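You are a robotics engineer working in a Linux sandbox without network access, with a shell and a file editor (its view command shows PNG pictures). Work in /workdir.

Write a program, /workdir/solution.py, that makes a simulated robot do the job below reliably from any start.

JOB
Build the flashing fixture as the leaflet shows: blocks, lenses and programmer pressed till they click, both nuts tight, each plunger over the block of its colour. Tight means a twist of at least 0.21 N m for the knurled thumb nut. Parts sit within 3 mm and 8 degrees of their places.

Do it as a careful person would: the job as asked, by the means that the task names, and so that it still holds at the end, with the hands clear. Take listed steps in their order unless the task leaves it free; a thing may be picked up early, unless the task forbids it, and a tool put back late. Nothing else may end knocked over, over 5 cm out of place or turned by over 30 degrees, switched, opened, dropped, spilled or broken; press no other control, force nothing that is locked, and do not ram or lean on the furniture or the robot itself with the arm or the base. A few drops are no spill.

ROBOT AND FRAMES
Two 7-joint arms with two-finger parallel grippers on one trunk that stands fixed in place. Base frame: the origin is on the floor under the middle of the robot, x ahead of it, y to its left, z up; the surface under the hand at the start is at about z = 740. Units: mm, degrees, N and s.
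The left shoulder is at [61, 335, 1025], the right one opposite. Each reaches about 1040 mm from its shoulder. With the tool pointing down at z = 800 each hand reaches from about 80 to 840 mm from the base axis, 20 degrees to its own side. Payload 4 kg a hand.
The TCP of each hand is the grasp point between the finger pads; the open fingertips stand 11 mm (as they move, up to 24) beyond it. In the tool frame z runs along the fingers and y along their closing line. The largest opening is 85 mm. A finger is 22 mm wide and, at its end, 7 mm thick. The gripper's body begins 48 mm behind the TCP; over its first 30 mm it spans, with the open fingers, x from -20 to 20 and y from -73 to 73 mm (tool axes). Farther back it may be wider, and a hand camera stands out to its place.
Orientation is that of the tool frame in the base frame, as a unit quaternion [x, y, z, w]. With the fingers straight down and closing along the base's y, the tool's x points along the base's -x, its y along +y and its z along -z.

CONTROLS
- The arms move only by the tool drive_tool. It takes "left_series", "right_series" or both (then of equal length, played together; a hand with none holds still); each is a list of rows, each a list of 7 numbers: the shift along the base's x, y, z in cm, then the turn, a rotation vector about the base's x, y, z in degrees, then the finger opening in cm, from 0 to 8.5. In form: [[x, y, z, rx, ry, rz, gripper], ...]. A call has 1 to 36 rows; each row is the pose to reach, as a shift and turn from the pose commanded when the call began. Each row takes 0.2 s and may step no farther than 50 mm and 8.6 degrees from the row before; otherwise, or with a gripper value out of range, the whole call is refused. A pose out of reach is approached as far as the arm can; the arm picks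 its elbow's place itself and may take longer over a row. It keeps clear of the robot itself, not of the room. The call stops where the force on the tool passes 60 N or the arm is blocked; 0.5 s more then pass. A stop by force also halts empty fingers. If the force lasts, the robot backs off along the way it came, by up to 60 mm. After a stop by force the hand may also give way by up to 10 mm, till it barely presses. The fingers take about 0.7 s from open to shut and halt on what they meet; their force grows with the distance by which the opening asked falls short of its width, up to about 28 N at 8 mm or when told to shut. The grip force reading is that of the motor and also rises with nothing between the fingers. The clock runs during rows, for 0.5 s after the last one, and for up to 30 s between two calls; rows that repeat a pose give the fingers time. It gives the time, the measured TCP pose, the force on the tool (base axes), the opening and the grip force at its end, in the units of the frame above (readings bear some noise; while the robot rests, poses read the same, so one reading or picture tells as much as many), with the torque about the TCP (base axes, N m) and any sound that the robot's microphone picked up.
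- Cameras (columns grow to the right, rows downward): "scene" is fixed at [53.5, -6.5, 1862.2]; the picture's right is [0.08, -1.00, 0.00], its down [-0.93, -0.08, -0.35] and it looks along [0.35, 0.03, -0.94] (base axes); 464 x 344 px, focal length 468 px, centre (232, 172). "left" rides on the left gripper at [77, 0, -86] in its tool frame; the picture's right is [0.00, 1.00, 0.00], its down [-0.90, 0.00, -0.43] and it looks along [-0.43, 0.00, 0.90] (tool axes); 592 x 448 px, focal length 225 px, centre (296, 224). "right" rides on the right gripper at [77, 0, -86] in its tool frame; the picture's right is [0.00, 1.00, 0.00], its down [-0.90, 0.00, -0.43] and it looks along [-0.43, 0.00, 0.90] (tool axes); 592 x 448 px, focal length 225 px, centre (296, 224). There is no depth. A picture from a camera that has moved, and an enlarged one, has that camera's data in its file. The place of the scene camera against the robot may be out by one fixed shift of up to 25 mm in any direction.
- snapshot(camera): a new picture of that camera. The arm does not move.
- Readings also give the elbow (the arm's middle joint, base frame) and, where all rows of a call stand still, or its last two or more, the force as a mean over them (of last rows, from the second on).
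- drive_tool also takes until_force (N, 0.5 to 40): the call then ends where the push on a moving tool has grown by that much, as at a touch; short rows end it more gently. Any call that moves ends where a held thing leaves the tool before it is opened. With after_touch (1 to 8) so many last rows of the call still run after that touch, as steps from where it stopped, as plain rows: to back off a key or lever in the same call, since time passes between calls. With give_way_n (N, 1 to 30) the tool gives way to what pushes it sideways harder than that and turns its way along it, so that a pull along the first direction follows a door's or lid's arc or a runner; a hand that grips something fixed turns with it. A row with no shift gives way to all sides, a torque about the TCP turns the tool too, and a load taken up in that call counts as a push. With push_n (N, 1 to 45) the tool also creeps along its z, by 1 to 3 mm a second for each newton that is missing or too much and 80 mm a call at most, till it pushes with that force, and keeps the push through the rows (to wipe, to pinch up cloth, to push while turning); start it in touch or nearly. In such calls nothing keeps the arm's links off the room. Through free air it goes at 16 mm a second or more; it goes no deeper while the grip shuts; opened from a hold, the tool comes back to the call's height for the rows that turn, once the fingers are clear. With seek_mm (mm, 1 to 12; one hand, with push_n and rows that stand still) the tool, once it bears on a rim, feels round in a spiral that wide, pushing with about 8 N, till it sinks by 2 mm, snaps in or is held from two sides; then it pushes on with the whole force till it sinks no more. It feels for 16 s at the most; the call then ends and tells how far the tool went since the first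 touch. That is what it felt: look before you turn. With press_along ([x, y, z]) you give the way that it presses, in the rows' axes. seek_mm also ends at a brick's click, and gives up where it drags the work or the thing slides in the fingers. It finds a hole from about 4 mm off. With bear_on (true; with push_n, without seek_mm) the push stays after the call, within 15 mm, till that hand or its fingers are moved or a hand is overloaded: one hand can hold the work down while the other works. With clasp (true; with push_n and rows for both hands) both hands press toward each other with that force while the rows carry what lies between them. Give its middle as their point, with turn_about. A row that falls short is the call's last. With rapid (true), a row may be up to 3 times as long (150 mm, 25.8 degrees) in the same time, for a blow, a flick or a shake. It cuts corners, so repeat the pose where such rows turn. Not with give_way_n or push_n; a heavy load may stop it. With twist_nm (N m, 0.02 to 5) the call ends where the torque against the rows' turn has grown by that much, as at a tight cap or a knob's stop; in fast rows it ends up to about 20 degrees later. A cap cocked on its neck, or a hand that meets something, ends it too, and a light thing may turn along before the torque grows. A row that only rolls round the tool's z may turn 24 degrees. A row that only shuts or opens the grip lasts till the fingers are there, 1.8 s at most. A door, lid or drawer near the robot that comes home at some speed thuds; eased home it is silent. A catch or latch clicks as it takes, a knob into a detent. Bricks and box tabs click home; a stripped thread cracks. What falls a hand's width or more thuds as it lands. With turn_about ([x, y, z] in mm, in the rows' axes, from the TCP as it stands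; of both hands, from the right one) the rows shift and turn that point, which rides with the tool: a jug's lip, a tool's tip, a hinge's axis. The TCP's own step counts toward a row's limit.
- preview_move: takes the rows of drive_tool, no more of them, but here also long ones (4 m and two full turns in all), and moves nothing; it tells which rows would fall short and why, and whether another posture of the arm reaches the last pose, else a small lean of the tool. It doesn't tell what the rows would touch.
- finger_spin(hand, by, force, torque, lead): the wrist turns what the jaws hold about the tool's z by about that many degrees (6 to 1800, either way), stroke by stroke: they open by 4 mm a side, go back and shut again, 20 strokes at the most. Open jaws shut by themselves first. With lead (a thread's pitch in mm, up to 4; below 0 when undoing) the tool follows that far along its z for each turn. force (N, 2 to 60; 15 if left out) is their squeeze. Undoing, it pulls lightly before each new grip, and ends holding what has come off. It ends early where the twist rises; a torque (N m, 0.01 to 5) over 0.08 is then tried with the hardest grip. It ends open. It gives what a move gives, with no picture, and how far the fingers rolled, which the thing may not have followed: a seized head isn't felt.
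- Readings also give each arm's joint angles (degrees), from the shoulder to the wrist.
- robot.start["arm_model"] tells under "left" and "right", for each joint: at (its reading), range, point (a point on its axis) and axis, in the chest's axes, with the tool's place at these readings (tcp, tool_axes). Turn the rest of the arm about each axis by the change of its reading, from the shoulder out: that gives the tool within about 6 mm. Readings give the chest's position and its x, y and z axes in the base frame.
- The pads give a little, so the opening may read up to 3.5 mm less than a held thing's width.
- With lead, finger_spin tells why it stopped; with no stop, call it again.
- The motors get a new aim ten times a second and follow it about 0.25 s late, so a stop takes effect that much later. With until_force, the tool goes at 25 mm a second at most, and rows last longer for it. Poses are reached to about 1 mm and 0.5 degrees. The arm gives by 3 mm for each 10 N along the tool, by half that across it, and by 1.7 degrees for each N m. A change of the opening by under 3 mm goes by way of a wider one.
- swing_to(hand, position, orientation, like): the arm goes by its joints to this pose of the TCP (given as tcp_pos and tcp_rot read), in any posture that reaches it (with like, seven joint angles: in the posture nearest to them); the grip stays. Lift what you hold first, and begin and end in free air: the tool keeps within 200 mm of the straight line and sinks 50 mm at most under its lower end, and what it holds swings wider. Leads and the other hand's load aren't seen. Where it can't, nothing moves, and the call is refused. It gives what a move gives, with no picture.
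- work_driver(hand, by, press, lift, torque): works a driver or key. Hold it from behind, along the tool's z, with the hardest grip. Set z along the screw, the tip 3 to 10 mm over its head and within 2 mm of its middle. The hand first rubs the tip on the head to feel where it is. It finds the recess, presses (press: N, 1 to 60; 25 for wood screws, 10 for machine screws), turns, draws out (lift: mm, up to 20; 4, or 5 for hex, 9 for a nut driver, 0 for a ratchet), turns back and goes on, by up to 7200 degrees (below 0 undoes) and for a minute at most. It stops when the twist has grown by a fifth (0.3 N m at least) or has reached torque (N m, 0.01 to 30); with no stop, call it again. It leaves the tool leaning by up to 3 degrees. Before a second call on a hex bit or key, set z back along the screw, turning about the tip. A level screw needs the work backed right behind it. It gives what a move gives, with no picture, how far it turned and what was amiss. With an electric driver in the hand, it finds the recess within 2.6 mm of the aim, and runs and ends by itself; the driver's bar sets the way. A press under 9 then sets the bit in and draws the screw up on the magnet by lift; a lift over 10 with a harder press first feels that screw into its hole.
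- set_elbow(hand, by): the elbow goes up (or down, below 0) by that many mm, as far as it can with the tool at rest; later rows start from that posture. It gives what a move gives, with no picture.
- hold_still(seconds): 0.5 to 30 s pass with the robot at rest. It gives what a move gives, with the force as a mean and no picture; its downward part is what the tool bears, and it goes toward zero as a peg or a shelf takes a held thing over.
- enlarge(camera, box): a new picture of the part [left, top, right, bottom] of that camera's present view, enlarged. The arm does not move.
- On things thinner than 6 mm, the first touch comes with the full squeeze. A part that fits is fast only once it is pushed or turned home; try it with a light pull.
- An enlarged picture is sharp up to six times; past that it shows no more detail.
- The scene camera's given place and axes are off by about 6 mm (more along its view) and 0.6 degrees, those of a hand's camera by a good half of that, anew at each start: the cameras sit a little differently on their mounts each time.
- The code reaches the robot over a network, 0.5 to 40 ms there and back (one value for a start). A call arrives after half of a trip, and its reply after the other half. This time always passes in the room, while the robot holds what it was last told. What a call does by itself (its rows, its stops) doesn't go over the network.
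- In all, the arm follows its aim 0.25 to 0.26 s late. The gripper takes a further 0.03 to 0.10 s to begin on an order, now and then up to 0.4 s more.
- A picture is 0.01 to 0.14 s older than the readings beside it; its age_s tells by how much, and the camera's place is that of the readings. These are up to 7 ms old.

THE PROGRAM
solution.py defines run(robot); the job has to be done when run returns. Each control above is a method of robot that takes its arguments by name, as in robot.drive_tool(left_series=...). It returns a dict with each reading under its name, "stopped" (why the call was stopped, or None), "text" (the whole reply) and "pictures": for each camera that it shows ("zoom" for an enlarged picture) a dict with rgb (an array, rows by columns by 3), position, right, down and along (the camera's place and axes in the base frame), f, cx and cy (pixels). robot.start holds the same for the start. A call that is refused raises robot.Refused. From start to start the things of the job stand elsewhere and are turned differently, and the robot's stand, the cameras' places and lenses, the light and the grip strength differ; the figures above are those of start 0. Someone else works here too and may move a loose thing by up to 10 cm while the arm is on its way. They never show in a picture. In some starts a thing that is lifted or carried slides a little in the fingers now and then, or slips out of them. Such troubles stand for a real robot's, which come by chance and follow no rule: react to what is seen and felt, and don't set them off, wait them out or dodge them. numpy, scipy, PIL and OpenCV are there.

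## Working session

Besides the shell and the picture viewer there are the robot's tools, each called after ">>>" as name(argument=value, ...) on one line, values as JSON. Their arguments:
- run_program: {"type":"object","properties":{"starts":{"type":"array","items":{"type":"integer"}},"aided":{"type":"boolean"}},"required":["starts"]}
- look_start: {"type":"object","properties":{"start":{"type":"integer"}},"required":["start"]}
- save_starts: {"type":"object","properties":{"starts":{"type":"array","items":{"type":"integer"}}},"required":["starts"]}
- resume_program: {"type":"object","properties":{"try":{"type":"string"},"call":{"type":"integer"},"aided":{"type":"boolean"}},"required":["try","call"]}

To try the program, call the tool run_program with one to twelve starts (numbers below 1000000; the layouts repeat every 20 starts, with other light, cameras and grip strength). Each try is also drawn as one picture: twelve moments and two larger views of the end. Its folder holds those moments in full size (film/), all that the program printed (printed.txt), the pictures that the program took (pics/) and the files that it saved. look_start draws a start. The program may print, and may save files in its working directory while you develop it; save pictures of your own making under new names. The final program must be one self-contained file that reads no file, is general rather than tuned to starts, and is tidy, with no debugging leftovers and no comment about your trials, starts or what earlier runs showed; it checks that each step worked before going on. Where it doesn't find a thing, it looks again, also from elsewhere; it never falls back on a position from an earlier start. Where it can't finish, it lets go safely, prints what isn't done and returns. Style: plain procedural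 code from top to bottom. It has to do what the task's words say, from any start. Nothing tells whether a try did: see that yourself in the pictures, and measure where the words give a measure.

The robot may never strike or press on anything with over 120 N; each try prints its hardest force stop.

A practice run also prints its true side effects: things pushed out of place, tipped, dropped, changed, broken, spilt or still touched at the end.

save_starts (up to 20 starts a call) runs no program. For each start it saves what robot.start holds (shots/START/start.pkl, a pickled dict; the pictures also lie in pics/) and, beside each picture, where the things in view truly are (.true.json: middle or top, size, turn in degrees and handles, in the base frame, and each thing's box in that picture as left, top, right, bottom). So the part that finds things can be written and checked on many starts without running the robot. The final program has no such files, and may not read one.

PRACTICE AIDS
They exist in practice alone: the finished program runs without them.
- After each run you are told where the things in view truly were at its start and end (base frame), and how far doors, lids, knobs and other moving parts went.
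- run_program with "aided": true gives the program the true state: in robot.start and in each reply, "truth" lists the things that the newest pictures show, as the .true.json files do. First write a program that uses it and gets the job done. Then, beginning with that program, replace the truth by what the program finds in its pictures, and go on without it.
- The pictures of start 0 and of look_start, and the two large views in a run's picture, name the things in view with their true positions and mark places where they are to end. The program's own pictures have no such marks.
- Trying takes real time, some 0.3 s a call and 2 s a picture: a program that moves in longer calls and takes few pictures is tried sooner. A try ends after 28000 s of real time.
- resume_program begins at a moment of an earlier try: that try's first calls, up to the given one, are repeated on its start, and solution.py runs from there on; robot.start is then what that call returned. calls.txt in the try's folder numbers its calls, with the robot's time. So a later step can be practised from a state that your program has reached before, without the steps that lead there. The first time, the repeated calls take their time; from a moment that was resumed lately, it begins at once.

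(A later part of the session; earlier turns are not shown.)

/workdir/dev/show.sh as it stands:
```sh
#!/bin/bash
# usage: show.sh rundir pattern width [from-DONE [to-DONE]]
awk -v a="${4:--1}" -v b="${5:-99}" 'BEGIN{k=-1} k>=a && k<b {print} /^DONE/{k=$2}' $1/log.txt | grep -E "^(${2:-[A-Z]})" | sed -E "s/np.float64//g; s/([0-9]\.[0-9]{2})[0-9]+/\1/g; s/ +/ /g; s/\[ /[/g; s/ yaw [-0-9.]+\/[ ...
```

>>> run_program(starts=[209,212,219,207,205,210,201,203,217,214], aided=true)

```text
start 209: the program ran to its end; ended at 1554 s after 829 calls; force stops 0; side effects: none; picture: runs/021_start209/film.png
truly, at the start (base frame, mm): blue fixture base middle [490.0, 180.0, 798.0], turned -90.0 degrees; brown nest plate middle [489.0, 548.0, 760.0], turned -2.0 degrees; silver bridge bar middle [486.0, 478.0, 761.0], turned -2.0 degrees; short brass bush middle [297.0, 189.0, 748.0], turned -78.0 degrees; long black sleeve middle [399.0, 413.0, 764.0], turned 9.0 degrees; short brass bush middle [618.0, 272.0, 748.0], turned 46.0 degrees; long black sleeve middle [614.0, 172.0, 760.0], turned -23.0 degrees; white nest ring middle [631.0, -134.0, 750.0], turned -156.0 degrees; red plunger middle [341.0, 114.0, 748.0], turned -158.0 degrees; white nest ring middle [386.0, -140.0, 752.0], turned 166.0 degrees; yellow plunger middle [447.0, -204.0, 752.0], turned -101.0 degrees; white nest ring middle [733.0, -179.0, 748.0], turned -33.0 degrees; blue plunger middle [484.0, -301.0, 748.0], turned 89.0 degrees; knurled thumb nut middle [490.0, -193.0, 751.0], turned -66.0 degrees; knurled thumb nut middle [284.0, -110.0, 747.0], turned -163.0 degrees; red probe block middle [646.0, -47.0, 752.0], turned 94.0 degrees
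truly, at the end (base frame, mm): blue fixture base middle [490.0, 180.0, 798.0], turned -90.0 degrees; brown nest plate middle [490.0, 180.0, 784.0], turned -90.0 degrees; silver bridge bar middle [490.0, 180.0, 833.0], turned -90.0 degrees; short brass bush middle [490.0, 66.0, 772.0], turned -106.0 degrees; long black sleeve middle [490.0, 65.0, 808.0], turned -60.0 degrees; short brass bush middle [489.0, 295.0, 772.0], turned 37.0 degrees; long black sleeve middle [489.0, 295.0, 808.0], turned -9.0 degrees; white nest ring middle [490.0, 180.0, 789.0], turned -124.0 degrees; red plunger middle [489.0, 242.0, 826.0], turned -141.0 degrees; white nest ring middle [489.0, 242.0, 789.0], turned 171.0 degrees; yellow plunger middle [490.0, 180.0, 826.0], turned -18.0 degrees; white nest ring middle [490.0, 119.0, 789.0], turned 4.0 degrees; blue plunger middle [490.0, 117.0, 826.0], turned -158.0 degrees; knurled thumb nut middle [490.0, 65.0, 845.0], turned -68.0 degrees; knurled thumb nut middle [489.0, 295.0, 845.0], turned 167.0 degrees; red probe block middle [490.0, 242.0, 777.0], turned 0.0 degrees
The fixture is built.

start 212: the program ran to its end; ended at 1348 s after 757 calls; force stops 0; side effects: none; picture: runs/021_start212/film.png
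truly, at the start (base frame, mm): blue fixture base middle [436.0, 115.0, 798.0], turned 85.0 degrees; brown nest plate middle [406.0, 494.0, 760.0], turned 0.0 degrees; silver bridge bar middle [406.0, 424.0, 761.0], turned 0.0 degrees; short brass bush middle [569.0, 203.0, 748.0], turned -140.0 degrees; long black sleeve middle [314.0, 247.0, 760.0], turned -40.0 degrees; short brass bush middle [545.0, 266.0, 748.0], turned -41.0 degrees; long black sleeve middle [304.0, 378.0, 764.0], turned -145.0 degrees; white nest ring middle [627.0, -199.0, 748.0], turned 65.0 degrees; red plunger middle [537.0, -359.0, 748.0], turned -89.0 degrees; white nest ring middle [297.0, -151.0, 752.0], turned -112.0 degrees; yellow plunger middle [575.0, 0.0, 748.0], turned 93.0 degrees; white nest ring middle [375.0, -259.0, 752.0], turned 81.0 degrees; blue plunger middle [262.0, -307.0, 748.0], turned -154.0 degrees; knurled thumb nut middle [324.0, 61.0, 747.0], turned 160.0 degrees; knurled thumb nut middle [272.0, -6.0, 747.0], turned -70.0 degrees; red probe block middle [301.0, -66.0, 756.0], turned -169.0 degrees
truly, at the end (base frame, mm): blue fixture base middle [436.0, 115.0, 798.0], turned 86.0 degrees; brown nest plate middle [436.0, 116.0, 784.0], turned -95.0 degrees; silver bridge bar middle [436.0, 115.0, 833.0], turned -94.0 degrees; short brass bush middle [427.0, 0.0, 772.0], turned -154.0 degrees; short brass bush middle [445.0, 230.0, 772.0], turned -8.0 degrees; white nest ring middle [431.0, 54.0, 789.0], turned 86.0 degrees; red plunger middle [431.0, 52.0, 826.0], turned -129.0 degrees; white nest ring middle [436.0, 115.0, 789.0], turned -94.0 degrees; yellow plunger middle [436.0, 114.0, 826.0], turned -27.0 degrees; white nest ring middle [440.0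, 177.0, 789.0], turned 93.0 degrees; blue plunger middle [440.0, 177.0, 826.0], turned -36.0 degrees; knurled thumb nut middle [445.0, 230.0, 845.0], turned -177.0 degrees; knurled thumb nut middle [427.0, 1.0, 845.0], turned -80.0 degrees; red probe block middle [431.0, 53.0, 777.0], turned 176.0 degrees; yellow probe block middle [436.0, 115.0, 777.0], turned -5.0 degrees; blue probe block middle [441.0, 177.0, 777.0], turned -5.0 degrees
The fixture is built.

start 219: the program ran to its end; ended at 1078 s after 646 calls; force stops 0; side effects: none; picture: runs/021_start219/film.png
truly, at the start (base frame, mm): blue fixture base middle [440.0, 30.0, 798.0], turned -90.0 degrees; brown nest plate middle [405.0, 387.0, 760.0], turned 0.0 degrees; silver bridge bar middle [405.0, 317.0, 761.0], turned 0.0 degrees; short brass bush middle [395.0, 509.0, 748.0], turned -37.0 degrees; long black sleeve middle [354.0, 275.0, 764.0], turned -59.0 degrees; short brass bush middle [583.0, 234.0, 748.0], turned 131.0 degrees; long black sleeve middle [532.0, 187.0, 760.0], turned -96.0 degrees; white nest ring middle [566.0, -404.0, 750.0], turned -112.0 degrees; red plunger middle [340.0, -277.0, 752.0], turned 91.0 degrees; white nest ring middle [453.0, -265.0, 752.0], turned -90.0 degrees; yellow plunger middle [245.0, -280.0, 756.0], turned 85.0 degrees; white nest ring middle [471.0, -181.0, 752.0], turned -144.0 degrees; blue plunger middle [316.0, -20.0, 748.0], turned -31.0 degrees; knurled thumb nut middle [234.0, -160.0, 747.0], turned -146.0 degrees; knurled thumb nut middle [380.0, -366.0, 751.0], turned -178.0 degrees; red probe block middle [314.0, -443.0, 752.0], turned 10.0 degrees
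truly, at the end (base frame, mm): blue fixture base middle [440.0, 30.0, 798.0], turned -90.0 degrees; brown nest plate middle [405.0, 387.0, 760.0], turned 0.0 degrees; silver bridge bar middle [405.0, 317.0, 761.0], turned 0.0 degrees; short brass bush middle [440.0, 145.0, 772.0], turned -87.0 degrees; long black sleeve middle [354.0, 275.0, 764.0], turned -59.0 degrees; short brass bush middle [440.0, -85.0, 772.0], turned 82.0 degrees; long black sleeve middle [532.0, 187.0, 760.0], turned -96.0 degrees; white nest ring middle [566.0, -404.0, 750.0], turned -112.0 degrees; red plunger middle [340.0, -277.0, 752.0], turned 91.0 degrees; white nest ring middle [453.0, -265.0, 752.0], turned -90.0 degrees; yellow plunger middle [245.0, -280.0, 756.0], turned 85.0 degrees; white nest ring middle [471.0, -181.0, 752.0], turned -144.0 degrees; blue plunger middle [316.0, -20.0, 748.0], turned -31.0 degrees; knurled thumb nut middle [234.0, -160.0, 747.0], turned -146.0 degrees; knurled thumb nut middle [380.0, -366.0, 751.0], turned -178.0 degrees; red probe block middle [440.0, 92.0, 777.0], turned 90.0 degrees
Not done: bush, plate, ring, ring, ring, sleeve, sleeve, bar, nut, nut, red plunger, yellow plunger, blue plunger

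start 207: the program ran to its end; ended at 1508 s after 812 calls; force stops 0; side effects: none; picture: runs/021_start207/film.png
truly, at the start (base frame, mm): blue fixture base middle [640.0, 80.0, 798.0], turned -90.0 degrees; brown nest plate middle [605.0, 437.0, 760.0], turned 0.0 degrees; silver bridge bar middle [605.0, 367.0, 761.0], turned 0.0 degrees; short brass bush middle [497.0, 92.0, 748.0], turned -91.0 degrees; long black sleeve middle [421.0, 343.0, 760.0], turned -124.0 degrees; short brass bush middle [746.0, 219.0, 748.0], turned 54.0 degrees; long black sleeve middle [742.0, 312.0, 764.0], turned -164.0 degrees; white nest ring middle [663.0, -237.0, 752.0], turned 99.0 degrees; red plunger middle [442.0, -312.0, 757.0], turned 84.0 degrees; white nest ring middle [888.0, -292.0, 748.0], turned -25.0 degrees; yellow plunger middle [581.0, -101.0, 758.0], turned -175.0 degrees; white nest ring middle [547.0, -278.0, 752.0], turned 68.0 degrees; blue plunger middle [538.0, 26.0, 748.0], turned 127.0 degrees; knurled thumb nut middle [480.0, -138.0, 751.0], turned 95.0 degrees; knurled thumb nut middle [434.0, -214.0, 747.0], turned 116.0 degrees; red probe block middle [824.0, -244.0, 752.0], turned 163.0 degrees
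truly, at the end (base frame, mm): blue fixture base middle [640.0, 80.0, 798.0], turned -90.0 degrees; brown nest plate middle [640.0, 80.0, 784.0], turned -90.0 degrees; silver bridge bar middle [640.0, 80.0, 833.0], turned -90.0 degrees; short brass bush middle [640.0, 195.0, 772.0], turned -60.0 degrees; long black sleeve middle [640.0, 195.0, 808.0], turned -134.0 degrees; short brass bush middle [640.0, -35.0, 772.0], turned 9.0 degrees; long black sleeve middle [639.0, -35.0, 808.0], turned -179.0 degrees; white nest ring middle [641.0, 141.0, 789.0], turned 140.0 degrees; red plunger middle [640.0, 143.0, 826.0], turned -174.0 degrees; white nest ring middle [641.0, 17.0, 789.0], turned -62.0 degrees; yellow plunger middle [640.0, 80.0, 826.0], turned -58.0 degrees; white nest ring middle [641.0, 80.0, 789.0], turned 151.0 degrees; blue plunger middle [640.0, 18.0, 826.0], turned 56.0 degrees; knurled thumb nut middle [639.0, 195.0, 845.0], turned 77.0 degrees; knurled thumb nut middle [640.0, -35.0, 845.0], turned 115.0 degrees; red probe block middle [640.0, 142.0, 777.0], turned -90.0 degrees
The fixture is built.

start 205: the program ran to its end; ended at 1634 s after 893 calls; force stops 0; side effects: none; picture: runs/021_start205/film.png
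truly, at the start (base frame, mm): blue fixture base middle [490.0, 130.0, 798.0], turned -90.0 degrees; brown nest plate middle [471.0, 494.0, 760.0], turned -5.0 degrees; silver bridge bar middle [464.0, 424.0, 761.0], turned -5.0 degrees; short brass bush middle [491.0, 332.0, 752.0], turned -60.0 degrees; long black sleeve middle [273.0, 420.0, 760.0], turned -171.0 degrees; short brass bush middle [355.0, 338.0, 752.0], turned 143.0 degrees; long black sleeve middle [302.0, 190.0, 760.0], turned 39.0 degrees; white nest ring middle [611.0, 110.0, 748.0], turned 85.0 degrees; red plunger middle [517.0, -116.0, 752.0], turned -7.0 degrees; white nest ring middle [371.0, 35.0, 748.0], turned 7.0 degrees; yellow plunger middle [384.0, -91.0, 752.0], turned 66.0 degrees; white nest ring middle [653.0, -162.0, 748.0], turned -79.0 degrees; blue plunger middle [291.0, -244.0, 754.0], turned -102.0 degrees; knurled thumb nut middle [448.0, -241.0, 751.0], turned 131.0 degrees; knurled thumb nut middle [282.0, 114.0, 747.0], turned 104.0 degrees; red probe block middle [321.0, -176.0, 756.0], turned 47.0 degrees
truly, at the end (base frame, mm): blue fixture base middle [490.0, 130.0, 798.0], turned -90.0 degrees; brown nest plate middle [490.0, 130.0, 784.0], turned -90.0 degrees; silver bridge bar middle [490.0, 131.0, 833.0], turned -90.0 degrees; short brass bush middle [491.0, 245.0, 772.0], turned -170.0 degrees; long black sleeve middle [490.0, 15.0, 808.0], turned 143.0 degrees; short brass bush middle [489.0, 16.0, 772.0], turned 75.0 degrees; white nest ring middle [491.0, 191.0, 789.0], turned 58.0 degrees; red plunger middle [491.0, 192.0, 826.0], turned -137.0 degrees; white nest ring middle [490.0, 68.0, 789.0], turned -5.0 degrees; yellow plunger middle [491.0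, 130.0, 826.0], turned -147.0 degrees; white nest ring middle [490.0, 130.0, 789.0], turned -53.0 degrees; blue plunger middle [491.0, 68.0, 826.0], turned -150.0 degrees; knurled thumb nut middle [489.0, 15.0, 845.0], turned 132.0 degrees; knurled thumb nut middle [491.0, 245.0, 845.0], turned 108.0 degrees; red probe block middle [490.0, 192.0, 777.0], turned -1.0 degrees; yellow probe block middle [490.0, 130.0, 777.0], turned 0.0 degrees
The fixture is built.

start 210: the program ran to its end; ended at 1539 s after 887 calls; force stops 0; side effects: none; picture: runs/021_start210/film.png
truly, at the start (base frame, mm): blue fixture base middle [490.0, 130.0, 798.0], turned -90.0 degrees; brown nest plate middle [440.0, 473.0, 760.0], turned 1.0 degrees; silver bridge bar middle [440.0, 403.0, 761.0], turned 1.0 degrees; short brass bush middle [621.0, 312.0, 748.0], turned 134.0 degrees; long black sleeve middle [390.0, 155.0, 760.0], turned 23.0 degrees; short brass bush middle [335.0, 244.0, 748.0], turned 116.0 degrees; long black sleeve middle [334.0, 160.0, 760.0], turned -167.0 degrees; white nest ring middle [334.0, -179.0, 752.0], turned -77.0 degrees; red plunger middle [293.0, -64.0, 757.0], turned 98.0 degrees; white nest ring middle [371.0, 19.0, 748.0], turned 149.0 degrees; yellow plunger middle [442.0, -65.0, 752.0], turned 71.0 degrees; white nest ring middle [637.0, -337.0, 748.0], turned 32.0 degrees; blue plunger middle [278.0, -155.0, 748.0], turned -155.0 degrees; knurled thumb nut middle [337.0, -368.0, 747.0], turned 179.0 degrees; knurled thumb nut middle [323.0, 90.0, 747.0], turned -11.0 degrees; red probe block middle [480.0, -360.0, 752.0], turned -25.0 degrees
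truly, at the end (base frame, mm): blue fixture base middle [490.0, 130.0, 798.0], turned -90.0 degrees; brown nest plate middle [440.0, 473.0, 760.0], turned 1.0 degrees; silver bridge bar middle [440.0, 403.0, 761.0], turned 1.0 degrees; short brass bush middle [490.0, 245.0, 772.0], turned 125.0 degrees; long black sleeve middle [390.0, 155.0, 760.0], turned 23.0 degrees; short brass bush middle [490.0, 15.0, 772.0], turned 85.0 degrees; long black sleeve middle [334.0, 160.0, 760.0], turned -167.0 degrees; white nest ring middle [334.0, -179.0, 752.0], turned -77.0 degrees; red plunger middle [293.0, -64.0, 757.0], turned 98.0 degrees; white nest ring middle [371.0, 19.0, 748.0], turned 149.0 degrees; yellow plunger middle [442.0, -65.0, 752.0], turned 71.0 degrees; white nest ring middle [637.0, -337.0, 748.0], turned 32.0 degrees; blue plunger middle [278.0, -155.0, 748.0], turned -155.0 degrees; knurled thumb nut middle [337.0, -368.0, 747.0], turned 179.0 degrees; knurled thumb nut middle [323.0, 90.0, 747.0], turned -11.0 degrees; red probe block middle [490.0, 192.0, 777.0], turned 90.0 degrees
Not done: bush, plate, ring, ring, ring, sleeve, sleeve, bar, nut, nut, red plunger, yellow plunger, blue plunger

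start 201: the program ran to its end; ended at 1545 s after 907 calls; force stops 0; side effects: none; picture: runs/021_start201/film.png
truly, at the start (base frame, mm): blue fixture base middle [490.0, 130.0, 798.0], turned -90.0 degrees; brown nest plate middle [448.0, 505.0, 760.0], turned 2.0 degrees; silver bridge bar middle [450.0, 435.0, 761.0], turned 2.0 degrees; short brass bush middle [400.0, 186.0, 748.0], turned -5.0 degrees; long black sleeve middle [664.0, 388.0, 760.0], turned 57.0 degrees; short brass bush middle [610.0, 105.0, 748.0], turned -140.0 degrees; long black sleeve middle [378.0, 266.0, 760.0], turned -30.0 degrees; white nest ring middle [511.0, -83.0, 752.0], turned 17.0 degrees; red plunger middle [612.0, 22.0, 748.0], turned -45.0 degrees; white nest ring middle [323.0, -233.0, 752.0], turned -57.0 degrees; yellow plunger middle [359.0, 97.0, 748.0], turned -25.0 degrees; white nest ring middle [656.0, -222.0, 748.0], turned -5.0 degrees; blue plunger middle [295.0, -73.0, 756.0], turned 102.0 degrees; knurled thumb nut middle [356.0, -7.0, 747.0], turned 17.0 degrees; knurled thumb nut middle [447.0, -349.0, 747.0], turned -173.0 degrees; red probe block middle [345.0, -60.0, 756.0], turned -91.0 degrees
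truly, at the end (base frame, mm): blue fixture base middle [490.0, 130.0, 798.0], turned -90.0 degrees; brown nest plate middle [491.0, 130.0, 784.0], turned -90.0 degrees; silver bridge bar middle [450.0, 435.0, 761.0], turned 2.0 degrees; short brass bush middle [490.0, 15.0, 772.0], turned -96.0 degrees; long black sleeve middle [490.0, 245.0, 808.0], turned 43.0 degrees; short brass bush middle [490.0, 246.0, 772.0], turned 101.0 degrees; long black sleeve middle [490.0, 15.0, 808.0], turned -45.0 degrees; white nest ring middle [491.0, 193.0, 789.0], turned 16.0 degrees; red plunger middle [612.0, 22.0, 748.0], turned -45.0 degrees; white nest ring middle [491.0, 68.0, 789.0], turned -35.0 degrees; yellow plunger middle [359.0, 97.0, 748.0], turned -25.0 degrees; white nest ring middle [491.0, 131.0, 789.0], turned 34.0 degrees; blue plunger middle [295.0, -73.0, 756.0], turned 102.0 degrees; knurled thumb nut middle [356.0, -7.0, 747.0], turned 17.0 degrees; knurled thumb nut middle [447.0, -349.0, 747.0], turned -173.0 degrees; red probe block middle [490.0, 192.0, 777.0], turned 180.0 degrees
Not done: sleeve, bar, nut, nut, red plunger, yellow plunger, blue plunger

start 203: the program ran to its end; ended at 1446 s after 779 calls; force stops 0; side effects: none; picture: runs/021_start203/film.png
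truly, at the start (base frame, mm): blue fixture base middle [490.0, 30.0, 798.0], turned -90.0 degrees; brown nest plate middle [455.0, 387.0, 760.0], turned 0.0 degrees; silver bridge bar middle [455.0, 317.0, 761.0], turned 0.0 degrees; short brass bush middle [300.0, 125.0, 748.0], turned -8.0 degrees; long black sleeve middle [608.0, 193.0, 760.0], turned 162.0 degrees; short brass bush middle [600.0, 135.0, 748.0], turned -133.0 degrees; long black sleeve middle [467.0, 500.0, 760.0], turned -127.0 degrees; white nest ring middle [351.0, 72.0, 748.0], turned 89.0 degrees; red plunger middle [649.0, -214.0, 748.0], turned 144.0 degrees; white nest ring middle [496.0, -341.0, 752.0], turned -71.0 degrees; yellow plunger middle [607.0, 67.0, 748.0], turned 150.0 degrees; white nest ring middle [318.0, -60.0, 748.0], turned -11.0 degrees; blue plunger middle [386.0, 7.0, 748.0], turned -84.0 degrees; knurled thumb nut middle [392.0, -473.0, 747.0], turned 20.0 degrees; knurled thumb nut middle [362.0, -416.0, 747.0], turned -15.0 degrees; red probe block middle [623.0, -443.0, 752.0], turned 166.0 degrees
truly, at the end (base frame, mm): blue fixture base middle [489.0, 30.0, 798.0], turned -90.0 degrees; brown nest plate middle [489.0, 29.0, 784.0], turned -90.0 degrees; silver bridge bar middle [489.0, 30.0, 833.0], turned -90.0 degrees; short brass bush middle [489.0, -85.0, 772.0], turned -50.0 degrees; long black sleeve middle [489.0, 145.0, 808.0], turned 160.0 degrees; short brass bush middle [490.0, 145.0, 772.0], turned -139.0 degrees; long black sleeve middle [489.0, -85.0, 808.0], turned 139.0 degrees; white nest ring middle [490.0, 91.0, 789.0], turned 82.0 degrees; red plunger middle [488.0, 92.0, 826.0], turned 34.0 degrees; white nest ring middle [489.0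, 30.0, 789.0], turned -33.0 degrees; yellow plunger middle [488.0, 30.0, 826.0], turned 145.0 degrees; white nest ring middle [489.0, -33.0, 789.0], turned -1.0 degrees; blue plunger middle [489.0, -32.0, 826.0], turned -39.0 degrees; knurled thumb nut middle [490.0, 145.0, 845.0], turned 82.0 degrees; knurled thumb nut middle [488.0, -85.0, 845.0], turned 51.0 degrees; red probe block middle [489.0, 92.0, 777.0], turned -90.0 degrees
The fixture is built.

start 217: the program ran to its end; ended at 1501 s after 840 calls; force stops 0; side effects: none; picture: runs/021_start217/film.png
truly, at the start (base frame, mm): blue fixture base middle [490.0, 30.0, 798.0], turned -90.0 degrees; brown nest plate middle [455.0, 387.0, 760.0], turned 0.0 degrees; silver bridge bar middle [455.0, 317.0, 761.0], turned 0.0 degrees; short brass bush middle [278.0, 301.0, 748.0], turned -44.0 degrees; long black sleeve middle [437.0, 266.0, 764.0], turned -90.0 degrees; short brass bush middle [634.0, 233.0, 748.0], turned 58.0 degrees; long black sleeve middle [320.0, 118.0, 760.0], turned -64.0 degrees; white nest ring middle [378.0, -13.0, 748.0], turned -24.0 degrees; red plunger middle [648.0, -298.0, 748.0], turned -21.0 degrees; white nest ring middle [478.0, -357.0, 752.0], turned 147.0 degrees; yellow plunger middle [295.0, 54.0, 748.0], turned -150.0 degrees; white nest ring middle [388.0, -195.0, 752.0], turned -125.0 degrees; blue plunger middle [557.0, -390.0, 757.0], turned 165.0 degrees; knurled thumb nut middle [320.0, -107.0, 747.0], turned -131.0 degrees; knurled thumb nut middle [607.0, -83.0, 747.0], turned 74.0 degrees; red probe block middle [273.0, -297.0, 752.0], turned 31.0 degrees
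truly, at the end (base frame, mm): blue fixture base middle [490.0, 30.0, 798.0], turned -90.0 degrees; brown nest plate middle [491.0, 31.0, 784.0], turned 90.0 degrees; silver bridge bar middle [490.0, 30.0, 833.0], turned -90.0 degrees; short brass bush middle [490.0, -85.0, 772.0], turned -12.0 degrees; long black sleeve middle [490.0, 145.0, 808.0], turned -97.0 degrees; short brass bush middle [491.0, 146.0, 772.0], turned 8.0 degrees; long black sleeve middle [490.0, -84.0, 808.0], turned -131.0 degrees; white nest ring middle [491.0, -31.0, 789.0], turned -26.0 degrees; red plunger middle [491.0, 92.0, 826.0], turned 57.0 degrees; white nest ring middle [490.0, 93.0, 789.0], turned -170.0 degrees; yellow plunger middle [491.0, 30.0, 826.0], turned -164.0 degrees; white nest ring middle [490.0, 30.0, 789.0], turned -101.0 degrees; blue plunger middle [490.0, -32.0, 826.0], turned 121.0 degrees; knurled thumb nut middle [490.0, 145.0, 845.0], turned -116.0 degrees; knurled thumb nut middle [490.0, -85.0, 845.0], turned 58.0 degrees; red probe block middle [490.0, 92.0, 777.0], turned 0.0 degrees
The fixture is built.

start 214: the program ran to its end; ended at 1193 s after 682 calls; force stops 0; side effects: none; picture: runs/021_start214/film.png
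truly, at the start (base frame, mm): blue fixture base middle [488.0, 122.0, 798.0], turned -180.0 degrees; brown nest plate middle [479.0, 381.0, 760.0], turned -1.0 degrees; silver bridge bar middle [478.0, 311.0, 761.0], turned -1.0 degrees; short brass bush middle [311.0, 102.0, 748.0], turned -160.0 degrees; long black sleeve middle [559.0, 235.0, 764.0], turned 149.0 degrees; short brass bush middle [387.0, 7.0, 748.0], turned -95.0 degrees; long black sleeve middle [414.0, 226.0, 764.0], turned -5.0 degrees; white nest ring middle [537.0, -111.0, 748.0], turned 50.0 degrees; red plunger middle [620.0, -275.0, 748.0], turned 171.0 degrees; white nest ring middle [558.0, 1.0, 748.0], turned 106.0 degrees; yellow plunger middle [606.0, -392.0, 748.0], turned -76.0 degrees; white nest ring middle [510.0, -411.0, 748.0], turned -147.0 degrees; blue plunger middle [295.0, -182.0, 755.0], turned -116.0 degrees; knurled thumb nut middle [321.0, 19.0, 747.0], turned -116.0 degrees; red probe block middle [464.0, -126.0, 752.0], turned 118.0 degrees; yellow probe block middle [379.0, -261.0, 756.0], turned -109.0 degrees
truly, at the end (base frame, mm): blue fixture base middle [488.0, 122.0, 798.0], turned -180.0 degrees; brown nest plate middle [487.0, 122.0, 784.0], turned 0.0 degrees; silver bridge bar middle [488.0, 122.0, 833.0], turned 0.0 degrees; short brass bush middle [373.0, 122.0, 772.0], turned -88.0 degrees; long black sleeve middle [603.0, 122.0, 808.0], turned 136.0 degrees; short brass bush middle [603.0, 122.0, 772.0], turned -67.0 degrees; long black sleeve middle [373.0, 122.0, 808.0], turned -1.0 degrees; white nest ring middle [487.0, 122.0, 789.0], turned 54.0 degrees; red plunger middle [550.0, 123.0, 826.0], turned 142.0 degrees; white nest ring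 middle [550.0, 122.0, 789.0], turned 112.0 degrees; yellow plunger middle [487.0, 122.0, 826.0], turned -131.0 degrees; white nest ring middle [425.0, 123.0, 789.0], turned -26.0 degrees; blue plunger middle [425.0, 122.0, 826.0], turned 150.0 degrees; knurled thumb nut middle [603.0, 122.0, 845.0], turned -109.0 degrees; knurled thumb nut middle [373.0, 122.0, 845.0], turned -101.0 degrees; red probe block middle [550.0, 122.0, 777.0], turned 180.0 degrees
The fixture is built.
```

```bash
cd /workdir; for s in 219 210 201; do echo == $s; dev/show.sh runs/021_start$s "(INJECT|INSEAT|LOSE|SEARCH|INSPECT|NOPLAN|DONE|JOB)" 150 | tail -22; done
```

```text
== 219
INSPECT bush 3 False
INSPECT bush 3 False
INSPECT bush 3 False
SEARCH bush False
NOPLAN bush
INSPECT bush 3 False
INSPECT bush 3 False
INSPECT bush 3 False
INSPECT bush 3 False
SEARCH bush False
NOPLAN bush
INSPECT bush 3 False
INSPECT bush 3 False
INSPECT bush 3 False
INSPECT bush 3 False
SEARCH bush False
NOPLAN bush
INSPECT bush 3 False
INSPECT bush 3 False
INSPECT bush 3 False
SEARCH bush False
NOPLAN bush
== 210
INSPECT bush 3 ((0.43), (88.32), 'T[-120.4 246.2 3. ] tilt 88.3/0')
SEARCH bush True
JOB bush slide left 5.6 6.0 [7.37 0. 23.14 -0. -125. -0. ]
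LOSE bush [[370. 491. 775.]] T[-120.4 246.2 11. ]
INSPECT bush 3 False
INSPECT bush 3 False
INSPECT bush 3 False
INSPECT bush 3 ((0.69), (94.64), 'T[-173.4 246.3 3.1] tilt 94.6/0')
SEARCH bush True
JOB bush slide left 6.8 6.0 [-6.14 0. 22.28 0. 125. 0. ]
LOSE bush [[317. 491. 775.]] T[-173.4 246.3 11.1]
INSPECT bush 3 False
INSPECT bush 3 False
INSPECT bush 3 ((0.63), (95.14), 'T[-173.5 246.4 3.1] tilt 95.1/0')
SEARCH bush True
JOB bush slide left 7.5 3.0 [8.6 0. 24. -0. -125. -0. ]
LOSE bush [[316. 491. 775.]] T[-173.5 246.4 11.1]
INSPECT bush 3 False
INSPECT bush 3 ((0.43), (82.15), 'T[-163.1 206.8 3.7] tilt 82.2/0')
SEARCH bush True
JOB bush slide left 5.5 6.0 [6.14 0. 22.28 -0. -125. -0. ]
LOSE bush [[327. 452. 776.]] T[-163.1 206.8 11.7]
== 201
INSPECT sleeve 3 False
INSPECT sleeve 3 False
SEARCH sleeve False
NOPLAN sleeve
INSPECT sleeve 3 False
INSPECT sleeve 3 False
INSPECT sleeve 3 False
INSPECT sleeve 3 False
SEARCH sleeve False
NOPLAN sleeve
INSPECT sleeve 3 False
INSPECT sleeve 3 False
INSPECT sleeve 3 False
INSPECT sleeve 3 False
SEARCH sleeve False
NOPLAN sleeve
INSPECT sleeve 3 False
INSPECT sleeve 3 False
INSPECT sleeve 3 False
INSPECT sleeve 3 False
SEARCH sleeve False
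NOPLAN sleeve
```

```bash
cd /workdir && for s in 209 212 207 205 203 217 214 219 210 201; do echo == $s; dev/show.sh runs/021_start$s "(INJECT|INSEAT|NOPLAN|SHORT|PARK|TRAVEL|SEEK|SLIP|RAISED|BASE)" 120 | grep -v "^INSEAT.* None None" | cut -c1-110 | head -22; done
```

```text
== 209
INJECT red block B
INSEAT red block 3 0.96 [-0.32 0.31 1.34 0.14 0.27 -0.05] T[-0.1 0. -0.3]
INJECT programmer B
SEEK [0.23 3.01 16.72 1.43 -0.43 -0.06] [2.6 2.5 9. ] None
SEEK [-0.3 -4.9 13.52 3.62 -0.51 0.42] [0.6 -1.9 0.5] stopped in row 2 (right hand): it sank and bears again, 
INJECT ring B
INSEAT ring 3 0.93 [0.35 -0.04 0.11 -0.02 -0.32 0. ] T[-0.1 -0.2 0.2]
INJECT ring A
INJECT sleeve B
INSEAT sleeve 0 -0.01 [0. 0. 0. 0. 0. 0.] T[-0.6 -0.2 -0.1]
INJECT nut B
INSEAT nut 3 0.88 [-0.59 -0.12 7.65 0.04 0.05 -0. ] T[-0.1 -0.3 0.1]
INJECT red plunger B
INSEAT red plunger 3 0.93 [-0.94 0.03 0.27 0.08 -0.15 0. ] T[0.3 -0. 0.1]
== 212
INJECT yellow block B
INSEAT yellow block 3 0.92 [-0.46 0.12 1.78 0.1 0.47 0.64] None
INJECT green lens B
INSEAT green lens 3 0.97 [0.13 0. 1.29 0.18 0.17 0. ] None
INJECT sleeve B
INSEAT sleeve 0 -0.01 [0. 0. 0. 0. 0. 0.] T[-0.4 0.6 -0.1]
INJECT bar C
INSEAT bar 3 0.85 [-0.33 -0.37 0.18 0.09 -0.06 0.12] T[-0.3 -0.3 0.1]
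== 207
INJECT yellow block C
INSEAT yellow block 3 0.95 [-0.01 -0.29 1.97 -0.14 -0.05 0.05] None
INJECT red lens B
INSEAT red lens 3 0.60 [0.08 0.27 -0.27 0.14 -0.4 -0. ] None
RAISED [-0.96 -0.54 21.79 -0. 169.88 0.26]
INJECT green lens B
INSEAT green lens 3 0.92 [-0.29 -0.33 1.73 -0.19 0.31 0. ] None
INJECT bar B
INSEAT bar 3 0.95 [0.84 -0.38 -0.05 0.01 -0.2 -0.05] T[0. 0.4 -0.1]
INJECT red plunger A
== 205
INJECT yellow block B
INSEAT yellow block 3 0.96 [-0.26 -0.84 1.55 -0.54 0.21 0.09] None
INJECT blue block B
INSEAT blue block 3 0.87 [1.16 -2.05 4.37 -12.01 -3.31 6.26] None
INJECT programmer B
INSEAT programmer 3 0.07 [1.14 0.04 8. -0.09 -0.93 -0.51] None
INJECT green lens B
INSEAT green lens 3 0.98 [0.5 -0.05 1.36 -0.01 -0.06 0. ] None
INJECT bush A
INJECT sleeve B
INSEAT sleeve 0 -0.01 [0. 0. 0. 0. 0. 0.] T[-0.3 0. 0. ]
INJECT bar B
INSEAT bar 3 0.84 [0.11 -0.07 0.37 0.18 0.06 -0.11] T[0.3 0. 0.3]
INJECT yellow plunger B
INSEAT yellow plunger 3 0.96 [0.81 -0.39 -0.15 0.02 -0.01 0. ] T[0.3 -0. -0.3]
== 203
INJECT red block C
INSEAT red block 3 0.94 [0.23 0.44 1.96 0.35 -0.11 -0.04] T[-0.1 0.2 0.3]
INJECT yellow block B
INSEAT yellow block 3 0.97 [-0.24 -0.61 1.73 0.08 -0.08 -0.36] None
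INJECT red lens B
INSEAT red lens 3 0.98 [-0.11 -0.61 2. -0.03 0.07 -0. ] None
INJECT ring C
INSEAT ring 3 0.89 [-0.04 0.25 0.1 0.04 0.34 -0.01] T[-0.1 -0.3 0.3]
INJECT ring B
INSEAT ring 3 0.77 [-0.21 0. 0.48 0.09 0.19 -0. ] T[-0.2 0.5 0.7]
INJECT sleeve B
INSEAT sleeve 0 -0.01 [0. 0. 0. 0. 0. 0.] T[-0.6 0.2 0. ]
INJECT bar B
INSEAT bar 3 0.91 [0.21 -0.54 0.73 0.09 0.22 0.33] T[-0.2 -0.5 0.6]
SLIP 0 0.32 43.9
SLIP 0 0.24 43.6
SHORT right [20.7 76.7 36.9 4.5 -20.9 118.6 41.1] [588.08 -260.54 1004.2 ]
INJECT red plunger B
INSEAT red plunger 3 0.82 [-0.96 0.36 -0.09 -0.21 0.42 -0. ] T[0. -0.2 -0.2]
== 217
INJECT blue block C
INSEAT blue block 3 0.96 [-0.34 -0.32 1.66 -0.26 0.51 0.08] None
TRAVEL left False [455.8 387.96 875.72] [490.03 29.79 890.56]
SEEK [0.76 2.72 -0.65 -0.08 0.32 0.02] [-0.6 -0.3 -0.4] stopped in row 2 (left hand): it sank and bears again,
INJECT sleeve C
INSEAT sleeve 0 -0.01 [0. 0. 0. 0. 0. 0.] T[-0.2 0. -0.3]
INJECT sleeve A
SEEK [-0.78 -0.11 10.77 -0.03 -0. 0.08] [0.5 -0.5 -0.8] stopped in row 2 (right hand): it sank and bears again
INJECT red plunger B
INSEAT red plunger 3 0.94 [-0.44 0.06 -0.2 -0.04 0.16 0. ] T[-0. 0.1 -0.3]
== 214
INJECT ring B
INSEAT ring 3 0.92 [0.11 -0.06 -0.02 -0.08 -0.12 0. ] T[0. -0.5 0.2]
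INJECT sleeve A
INJECT red plunger C
INSEAT red plunger 3 0.94 [0.06 0.51 -0.1 -0.02 0.02 0. ] T[0.1 -0.7 -0.2]
== 219
INJECT bush C
INSEAT bush 0 -0.01 [0. 0. 0. 0. 0. 0.] T[0.1 0.4 -0. ]
NOPLAN bush
NOPLAN bush
NOPLAN bush
NOPLAN bush
== 210
INJECT programmer C
INJECT red lens B
INSEAT red lens 3 0.92 [-0.16 0.39 1.75 -0.38 0.08 -0. ] None
INJECT green lens B
INSEAT green lens 3 0.94 [-0.2 0.53 1.34 0.01 -0.1 -0. ] None
INJECT bush B
INSEAT bush 0 -0.01 [0. 0. 0. 0. 0. 0.] T[0.2 0.7 -0.2]
== 201
INJECT red block A
INJECT bush A
INJECT bush B
INSEAT bush 0 -0.01 [0. 0. 0. 0. 0. 0.] T[-0.1 0.5 0.1]
INJECT ring B
INSEAT ring 3 0.95 [0.46 0.32 -0.06 -0.06 0. -0. ] T[0.5 0.5 0.2]
INJECT sleeve B
INSEAT sleeve 0 -0.01 [0. 0. 0. 0. 0. 0.] T[-0.2 0.4 0.1]
NOPLAN sleeve
NOPLAN sleeve
NOPLAN sleeve
NOPLAN sleeve
```

```bash
cd /workdir && echo 209; dev/show.sh runs/021_start209 "[A-Z]" 140 3 4; echo 210; dev/show.sh runs/021_start210 "[A-Z]" 140 3 4; echo 207;  dev/show.sh runs/021_start207 "[A-Z]" 140 4 5; echo 217; dev/show.sh runs/021_start217 "[A-Z]" 140 8 9; echo 205;  dev/show.sh runs/021_start205 "[A-Z]" 140 2 4
```

```text
209
INSPECT programmer 3 ((0.70), (87.72), None)
SEARCH programmer True
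JOB programmer rest left 9.7 0.0 [-29.5 0. 19.84 -69.28 69.28 -69.28]
PICK programmer [-0.35 -0.08 -0.07 -0.2 0.16 1.34] 0.97 None
GRIP programmer [0.64 0.12 0.02 0.01 -0. -0. ] 0.86
HAND programmer [0. -0.04 -0.01] 0.78 None
INSPECT programmer 3 ((0.72), (87.69), None)
SEARCH programmer True
JOB programmer rest right 4.3 0.0 [-11.52 0. 29.46 -94.15 94.15 -49.01]
PICK programmer [0.17 -0.08 -0.01 -0.02 -0.15 -0.31] 0.89 None
GRIP programmer [1.19 -0.06 -0.72 0. -0.02 -0. ] 0.55
HAND programmer [-0. 0.38 -0.39] 0.78 None
SLID [-1.25 0.07 0.51 -0.03 -1.3 0.04] 0.81 None
INSPECT programmer 3 ((0.82), (0.00), None)
SEARCH programmer True
JOB programmer click right 0.9 -1.5 [0. 0. 34.27 -0. -180. -0. ]
PICK programmer [0.3 0.35 0.04 0. 0. -0.13] 0.96 None
GRIP programmer [-0.28 0.27 -0. -0.01 -0. 0.02] 0.91
INJECT programmer B
HAND programmer [0. -0.11 1.66] 0.48 None
SLID [1.59 -0.06 1.64 -0.01 -0.48 0.01] 0.53 None
HOST [0.12 0.2 0.04] (0.65, (0.15)) T[0.1 -0.2 -0.2]
ENTER [0.03 0.51 7.82 -0.03 0.05 0.02]
PRESS 12 19.21 
SEEK [0.23 3.01 16.72 1.43 -0.43 -0.06] [2.6 2.5 9. ] None
PRESS 16 15.41 
SEEK [-0.3 -4.9 13.52 3.62 -0.51 0.42] [0.6 -1.9 0.5] stopped in row 2 (right hand): it sank and bears again, or is held from two sides; the
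PRESS 16 13.31 snap
HOME True [-0.07 -1.39 13.32 2.16 -0.68 0.42] [-0.1 -0.8 1.4]
END programmer [0.1 0.53 0.11] [0.91 0.94 0.72 0.69] None
DONE 4 call 233 clock 473.2 MB 297
210
JOB programmer rest right 6.5 0.0 [18.89 -0. 34.62 94.15 -94.15 -49.01]
PICK programmer [0.13 0.11 0.15 0.07 0. -0.39] 0.91 None
GRIP programmer [-0.23 0.43 -0.18 -0. 0. 0.01] 0.88
HAND programmer [-0. -0.22 -0.42] 0.66 None
SLID [-1.54 -0.05 0.74 0. -0.47 -0. ] 0.75 None
INSPECT programmer 3 ((0.82), (0.00), None)
SEARCH programmer True
JOB programmer click right 0.9 -1.5 [0. 0. 34.27 -0. -180. -0. ]
PICK programmer [0.12 -0.14 0. 0. 0. -0.01] 0.95 None
GRIP programmer [-0.2 0.32 -0.01 0.01 0. -0. ] 0.83
HAND programmer [0. -0.04 0.46] 0.64 None
SLID [0.28 -0.08 1.83 0. -0.8 -0.01] 0.92 None
HOST [0.09 0.04 0.07] (0.69, (0.14)) T[0.2 0.3 -0.1]
INJECT programmer C
ENTER [-0.32 0.27 0.4 -0.06 -0.16 0.04]
PRESS 12 10.69 snap
HOME True [-0.02 0.67 10.7 -0.06 -0.16 0.04] [-1.5 0. 0.2]
END programmer [-0.04 0.43 0.36] [0.91 0.94 0.72 0.69] None
DONE 4 call 195 clock 353.4 MB 296
207
JOB red lens click left 2.6 -1.5 [0. 0. 27.25 -0. -180. -0. ]
PICK red lens [0.24 0.33 0. -0. 0. -0. ] 0.97 None
GRIP red lens [0.33 -0.14 0.01 0. -0. -0. ] 0.93
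INJECT red lens B
LOSE red lens [[595. 106. 799.]
INSEAT red lens 3 0.60 [0.08 0.27 -0.27 0.14 -0.4 -0. ] None
JOB red lens click right 3.3 -1.5 [-1.87 0. 27.06 0. 168. 0. ]
PICK red lens [-3.32 -0.31 -0. -0.16 0.4 -0.14] 0.63 None
GRIP red lens [-0.59 -0.47 -0.13 -0. 0. -0. ] 0.58
HAND red lens [-0. -0.13 -0.84] 0.43 None
SLID [2.16 0.4 -7.49 0. 1.55 0. ] 0.65 None
HOST [0.03 0.29 -0.03] (0.93, (0.31)) T[0. 0.2 -0.1]
ENTER [0.98 -0.3 -0.05 0.42 -0.17 0.12]
PRESS 12 4.55 
PRESS 16 4.65 
RAISED [-0.96 -0.54 21.79 -0. 169.88 0.26]
PRESS 16 3.64 snap
HOME True [0.38 0.3 6.05 0.14 0.21 0.13] [0.1 1.2 0.5]
END red lens [0.25 -0.21 0.66] [0.91 0.92 0.92 0.5 0.49] None
DONE 5 call 230 clock 426.6 MB 286
217
JOB plate slide left 1.7 0.0 [0. 0. 19.5 -0. -180. -0. ]
PICK plate [-0.32 0.26 0.47 0. 0. -0.01] 0.99 T[-0.2 0. 0. ]
GRIP plate [-0.03 0.18 0.04 -0. 0. 0.02] 0.90
TRAVEL left False [455.8 387.96 875.72] [490.03 29.79 890.56]
LOSE plate [[456. 388. 859.]] T[-1.4 -1.2 103. ]
INSPECT plate 3 ((0.92), (0.0), 'T[-0.5 -0.1 0. ]')
SEARCH plate True
JOB plate slide left 2.6 0.0 [0. 0. 19.5 -0. -180. -0. ]
PICK plate [-0.17 -0.01 -0. -0. 0. 0.04] 0.97 T[-0.6 -0.1 0. ]
GRIP plate [0.07 0.14 0.03 -0. -0. 0.01] 0.92
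HAND plate [-0. -0.05 0.62] 0.92 T[0.6 0.1 0.1]
HOST [0.1 0.3 -0.04] (0.43, (0.56)) T[-0.1 0.2 -0. ]
ENTER [-0.6 -0.15 0.04 0.12 -0.1 0.3 ]
FEED 0.13 [-1.8 -0.5 -0.8]
HOME True [0.4 0.75 0.14 0.2 -0.02 0.14] [-1.8 -0.5 -0.8]
END plate [0.33 0.23 -0.75] [0.97 0.96 0.96 0.28 0.17 0.12 0.08 0.07 0.07 0.12 0.13 0.13 0.11 0.11] T[0.3 -0.6 -0.8]
DONE 9 call 318 clock 565.1 MB 295
205
JOB blue block click right 2.5 -1.5 [0. 0. 33.38 -0. -180. -0. ]
PICK blue block [0.11 0.22 -0.01 -0. 0. 0.11] 0.99 None
GRIP blue block [-0.49 0.09 0. -0.01 0.01 0.01] 0.79
INJECT blue block B
LOSE blue block [[491. 68. 798.]
INSEAT blue block 3 0.87 [1.16 -2.05 4.37 -12.01 -3.31 6.26] None
JOB blue block click left 3.1 -1.5 [0. 0. 33.38 -0. -180. -0. ]
PICK blue block [-0.1 0.19 -0.02 -0.13 -0.04 -0.12] 0.91 None
GRIP blue block [0.21 -0.05 0.05 0. 0.01 0. ] 0.72
HAND blue block [0. -0. -0.12] 0.75 None
SLID [-0.34 0.07 0.85 0. 0.85 -0. ] 0.85 None
HOST [0.24 0.2 -0.03] (0.80, (0.42)) T[0.2 0.5 -0. ]
ENTER [-1.39 -0.35 0.1 -0.04 -0.2 -0.27]
PRESS 12 -0.30 snap
HOME True [-0.19 0.45 -0.3 0.28 -0.03 -0.11] [1.8 1.3 0.5]
END blue block [-0.06 -0.27 0.27] [0.99 0.99 0.99] None
DONE 3 call 183 clock 345.5 MB 306
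JOB programmer click right 5.5 -1.5 [-1.23 -0. 34.2 -114.04 114.04 -24.24]
PICK programmer [-0.35 0.3 0.02 -0.03 -0.12 0.41] 0.78 None
GRIP programmer [1.76 -0.45 -1.62 0.01 -0.07 -0.02] 0.75
INJECT programmer B
LOSE programmer [[442. 45. 800.]
INSEAT programmer 3 0.07 [1.14 0.04 8. -0.09 -0.93 -0.51] None
INSPECT programmer 3 ((0.73), (89.70), None)
SEARCH programmer True
JOB programmer rest right 9.9 0.0 [-17.5 0. 19.84 -69.28 69.28 -69.28]
PICK programmer [1.2 -0.07 0.09 -0.03 0.06 -0.77] 0.86 None
GRIP programmer [-0.85 -0. -0.01 0. -0.01 -0. ] 0.59
HAND programmer [0. 0.03 0.06] 0.65 None
SLID [0.71 0.08 -1.72 -0.01 -4.18 0.01] 0.82 None
INSPECT programmer 3 ((0.81), (88.32), None)
SEARCH programmer True
JOB programmer rest right 5.0 0.0 [-10.12 -0. 36.46 -100.84 100.84 -41.77]
PICK programmer [-0.48 0.29 0.09 0.02 0.08 0.32] 0.92 None
GRIP programmer [2.97 -0.11 -2.75 0. -0.02 -0. ] 0.64
LOSE programmer [[372. 119. 747.]] None
INSPECT programmer 3 ((0.76), (88.66), None)
SEARCH programmer True
JOB programmer rest right 6.0 0.0 [-10.12 -0. 36.46 -100.84 100.84 -41.77]
PICK programmer [-0.49 0.51 0.05 0.02 0.1 0.4 ] 0.86 None
GRIP programmer [1.41 -0.02 -1.34 0. -0.01 -0. ] 0.77
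HAND programmer [-0. 0.04 -0.41] 0.79 None
SLID [-1.81 0.04 1.48 0.03 -1.43 -0.04] 0.86 None
INSPECT programmer 3 ((0.69), (0.00), None)
SEARCH programmer True
JOB programmer click left 1.1 -1.5 [0. 0. 34.27 -0. -180. -0. ]
PICK programmer [0.07 0.03 0.03 0. 0. 0.19] 0.93 None
GRIP programmer [-0.54 -0.1 -0. 0.01 0. -0.03] 0.85
HAND programmer [0. 0.02 -0.32] 0.85 None
HOST [-0.14 -0.11 0.07] (0.69, (0.30)) T[0.1 0.4 -0. ]
ENTER [-0.12 0.44 0.18 0.2 0.04 0.01]
PRESS 12 -0.41 snap
HOME True [0.08 -0.26 -0.42 -0.05 -0.04 0.01] [-0.5 -0.3 10.6]
END programmer [-0.09 -0.54 0.21] [0.96 0.94 0.69 0.69] None
DONE 4 call 310 clock 606.0 MB 306
```

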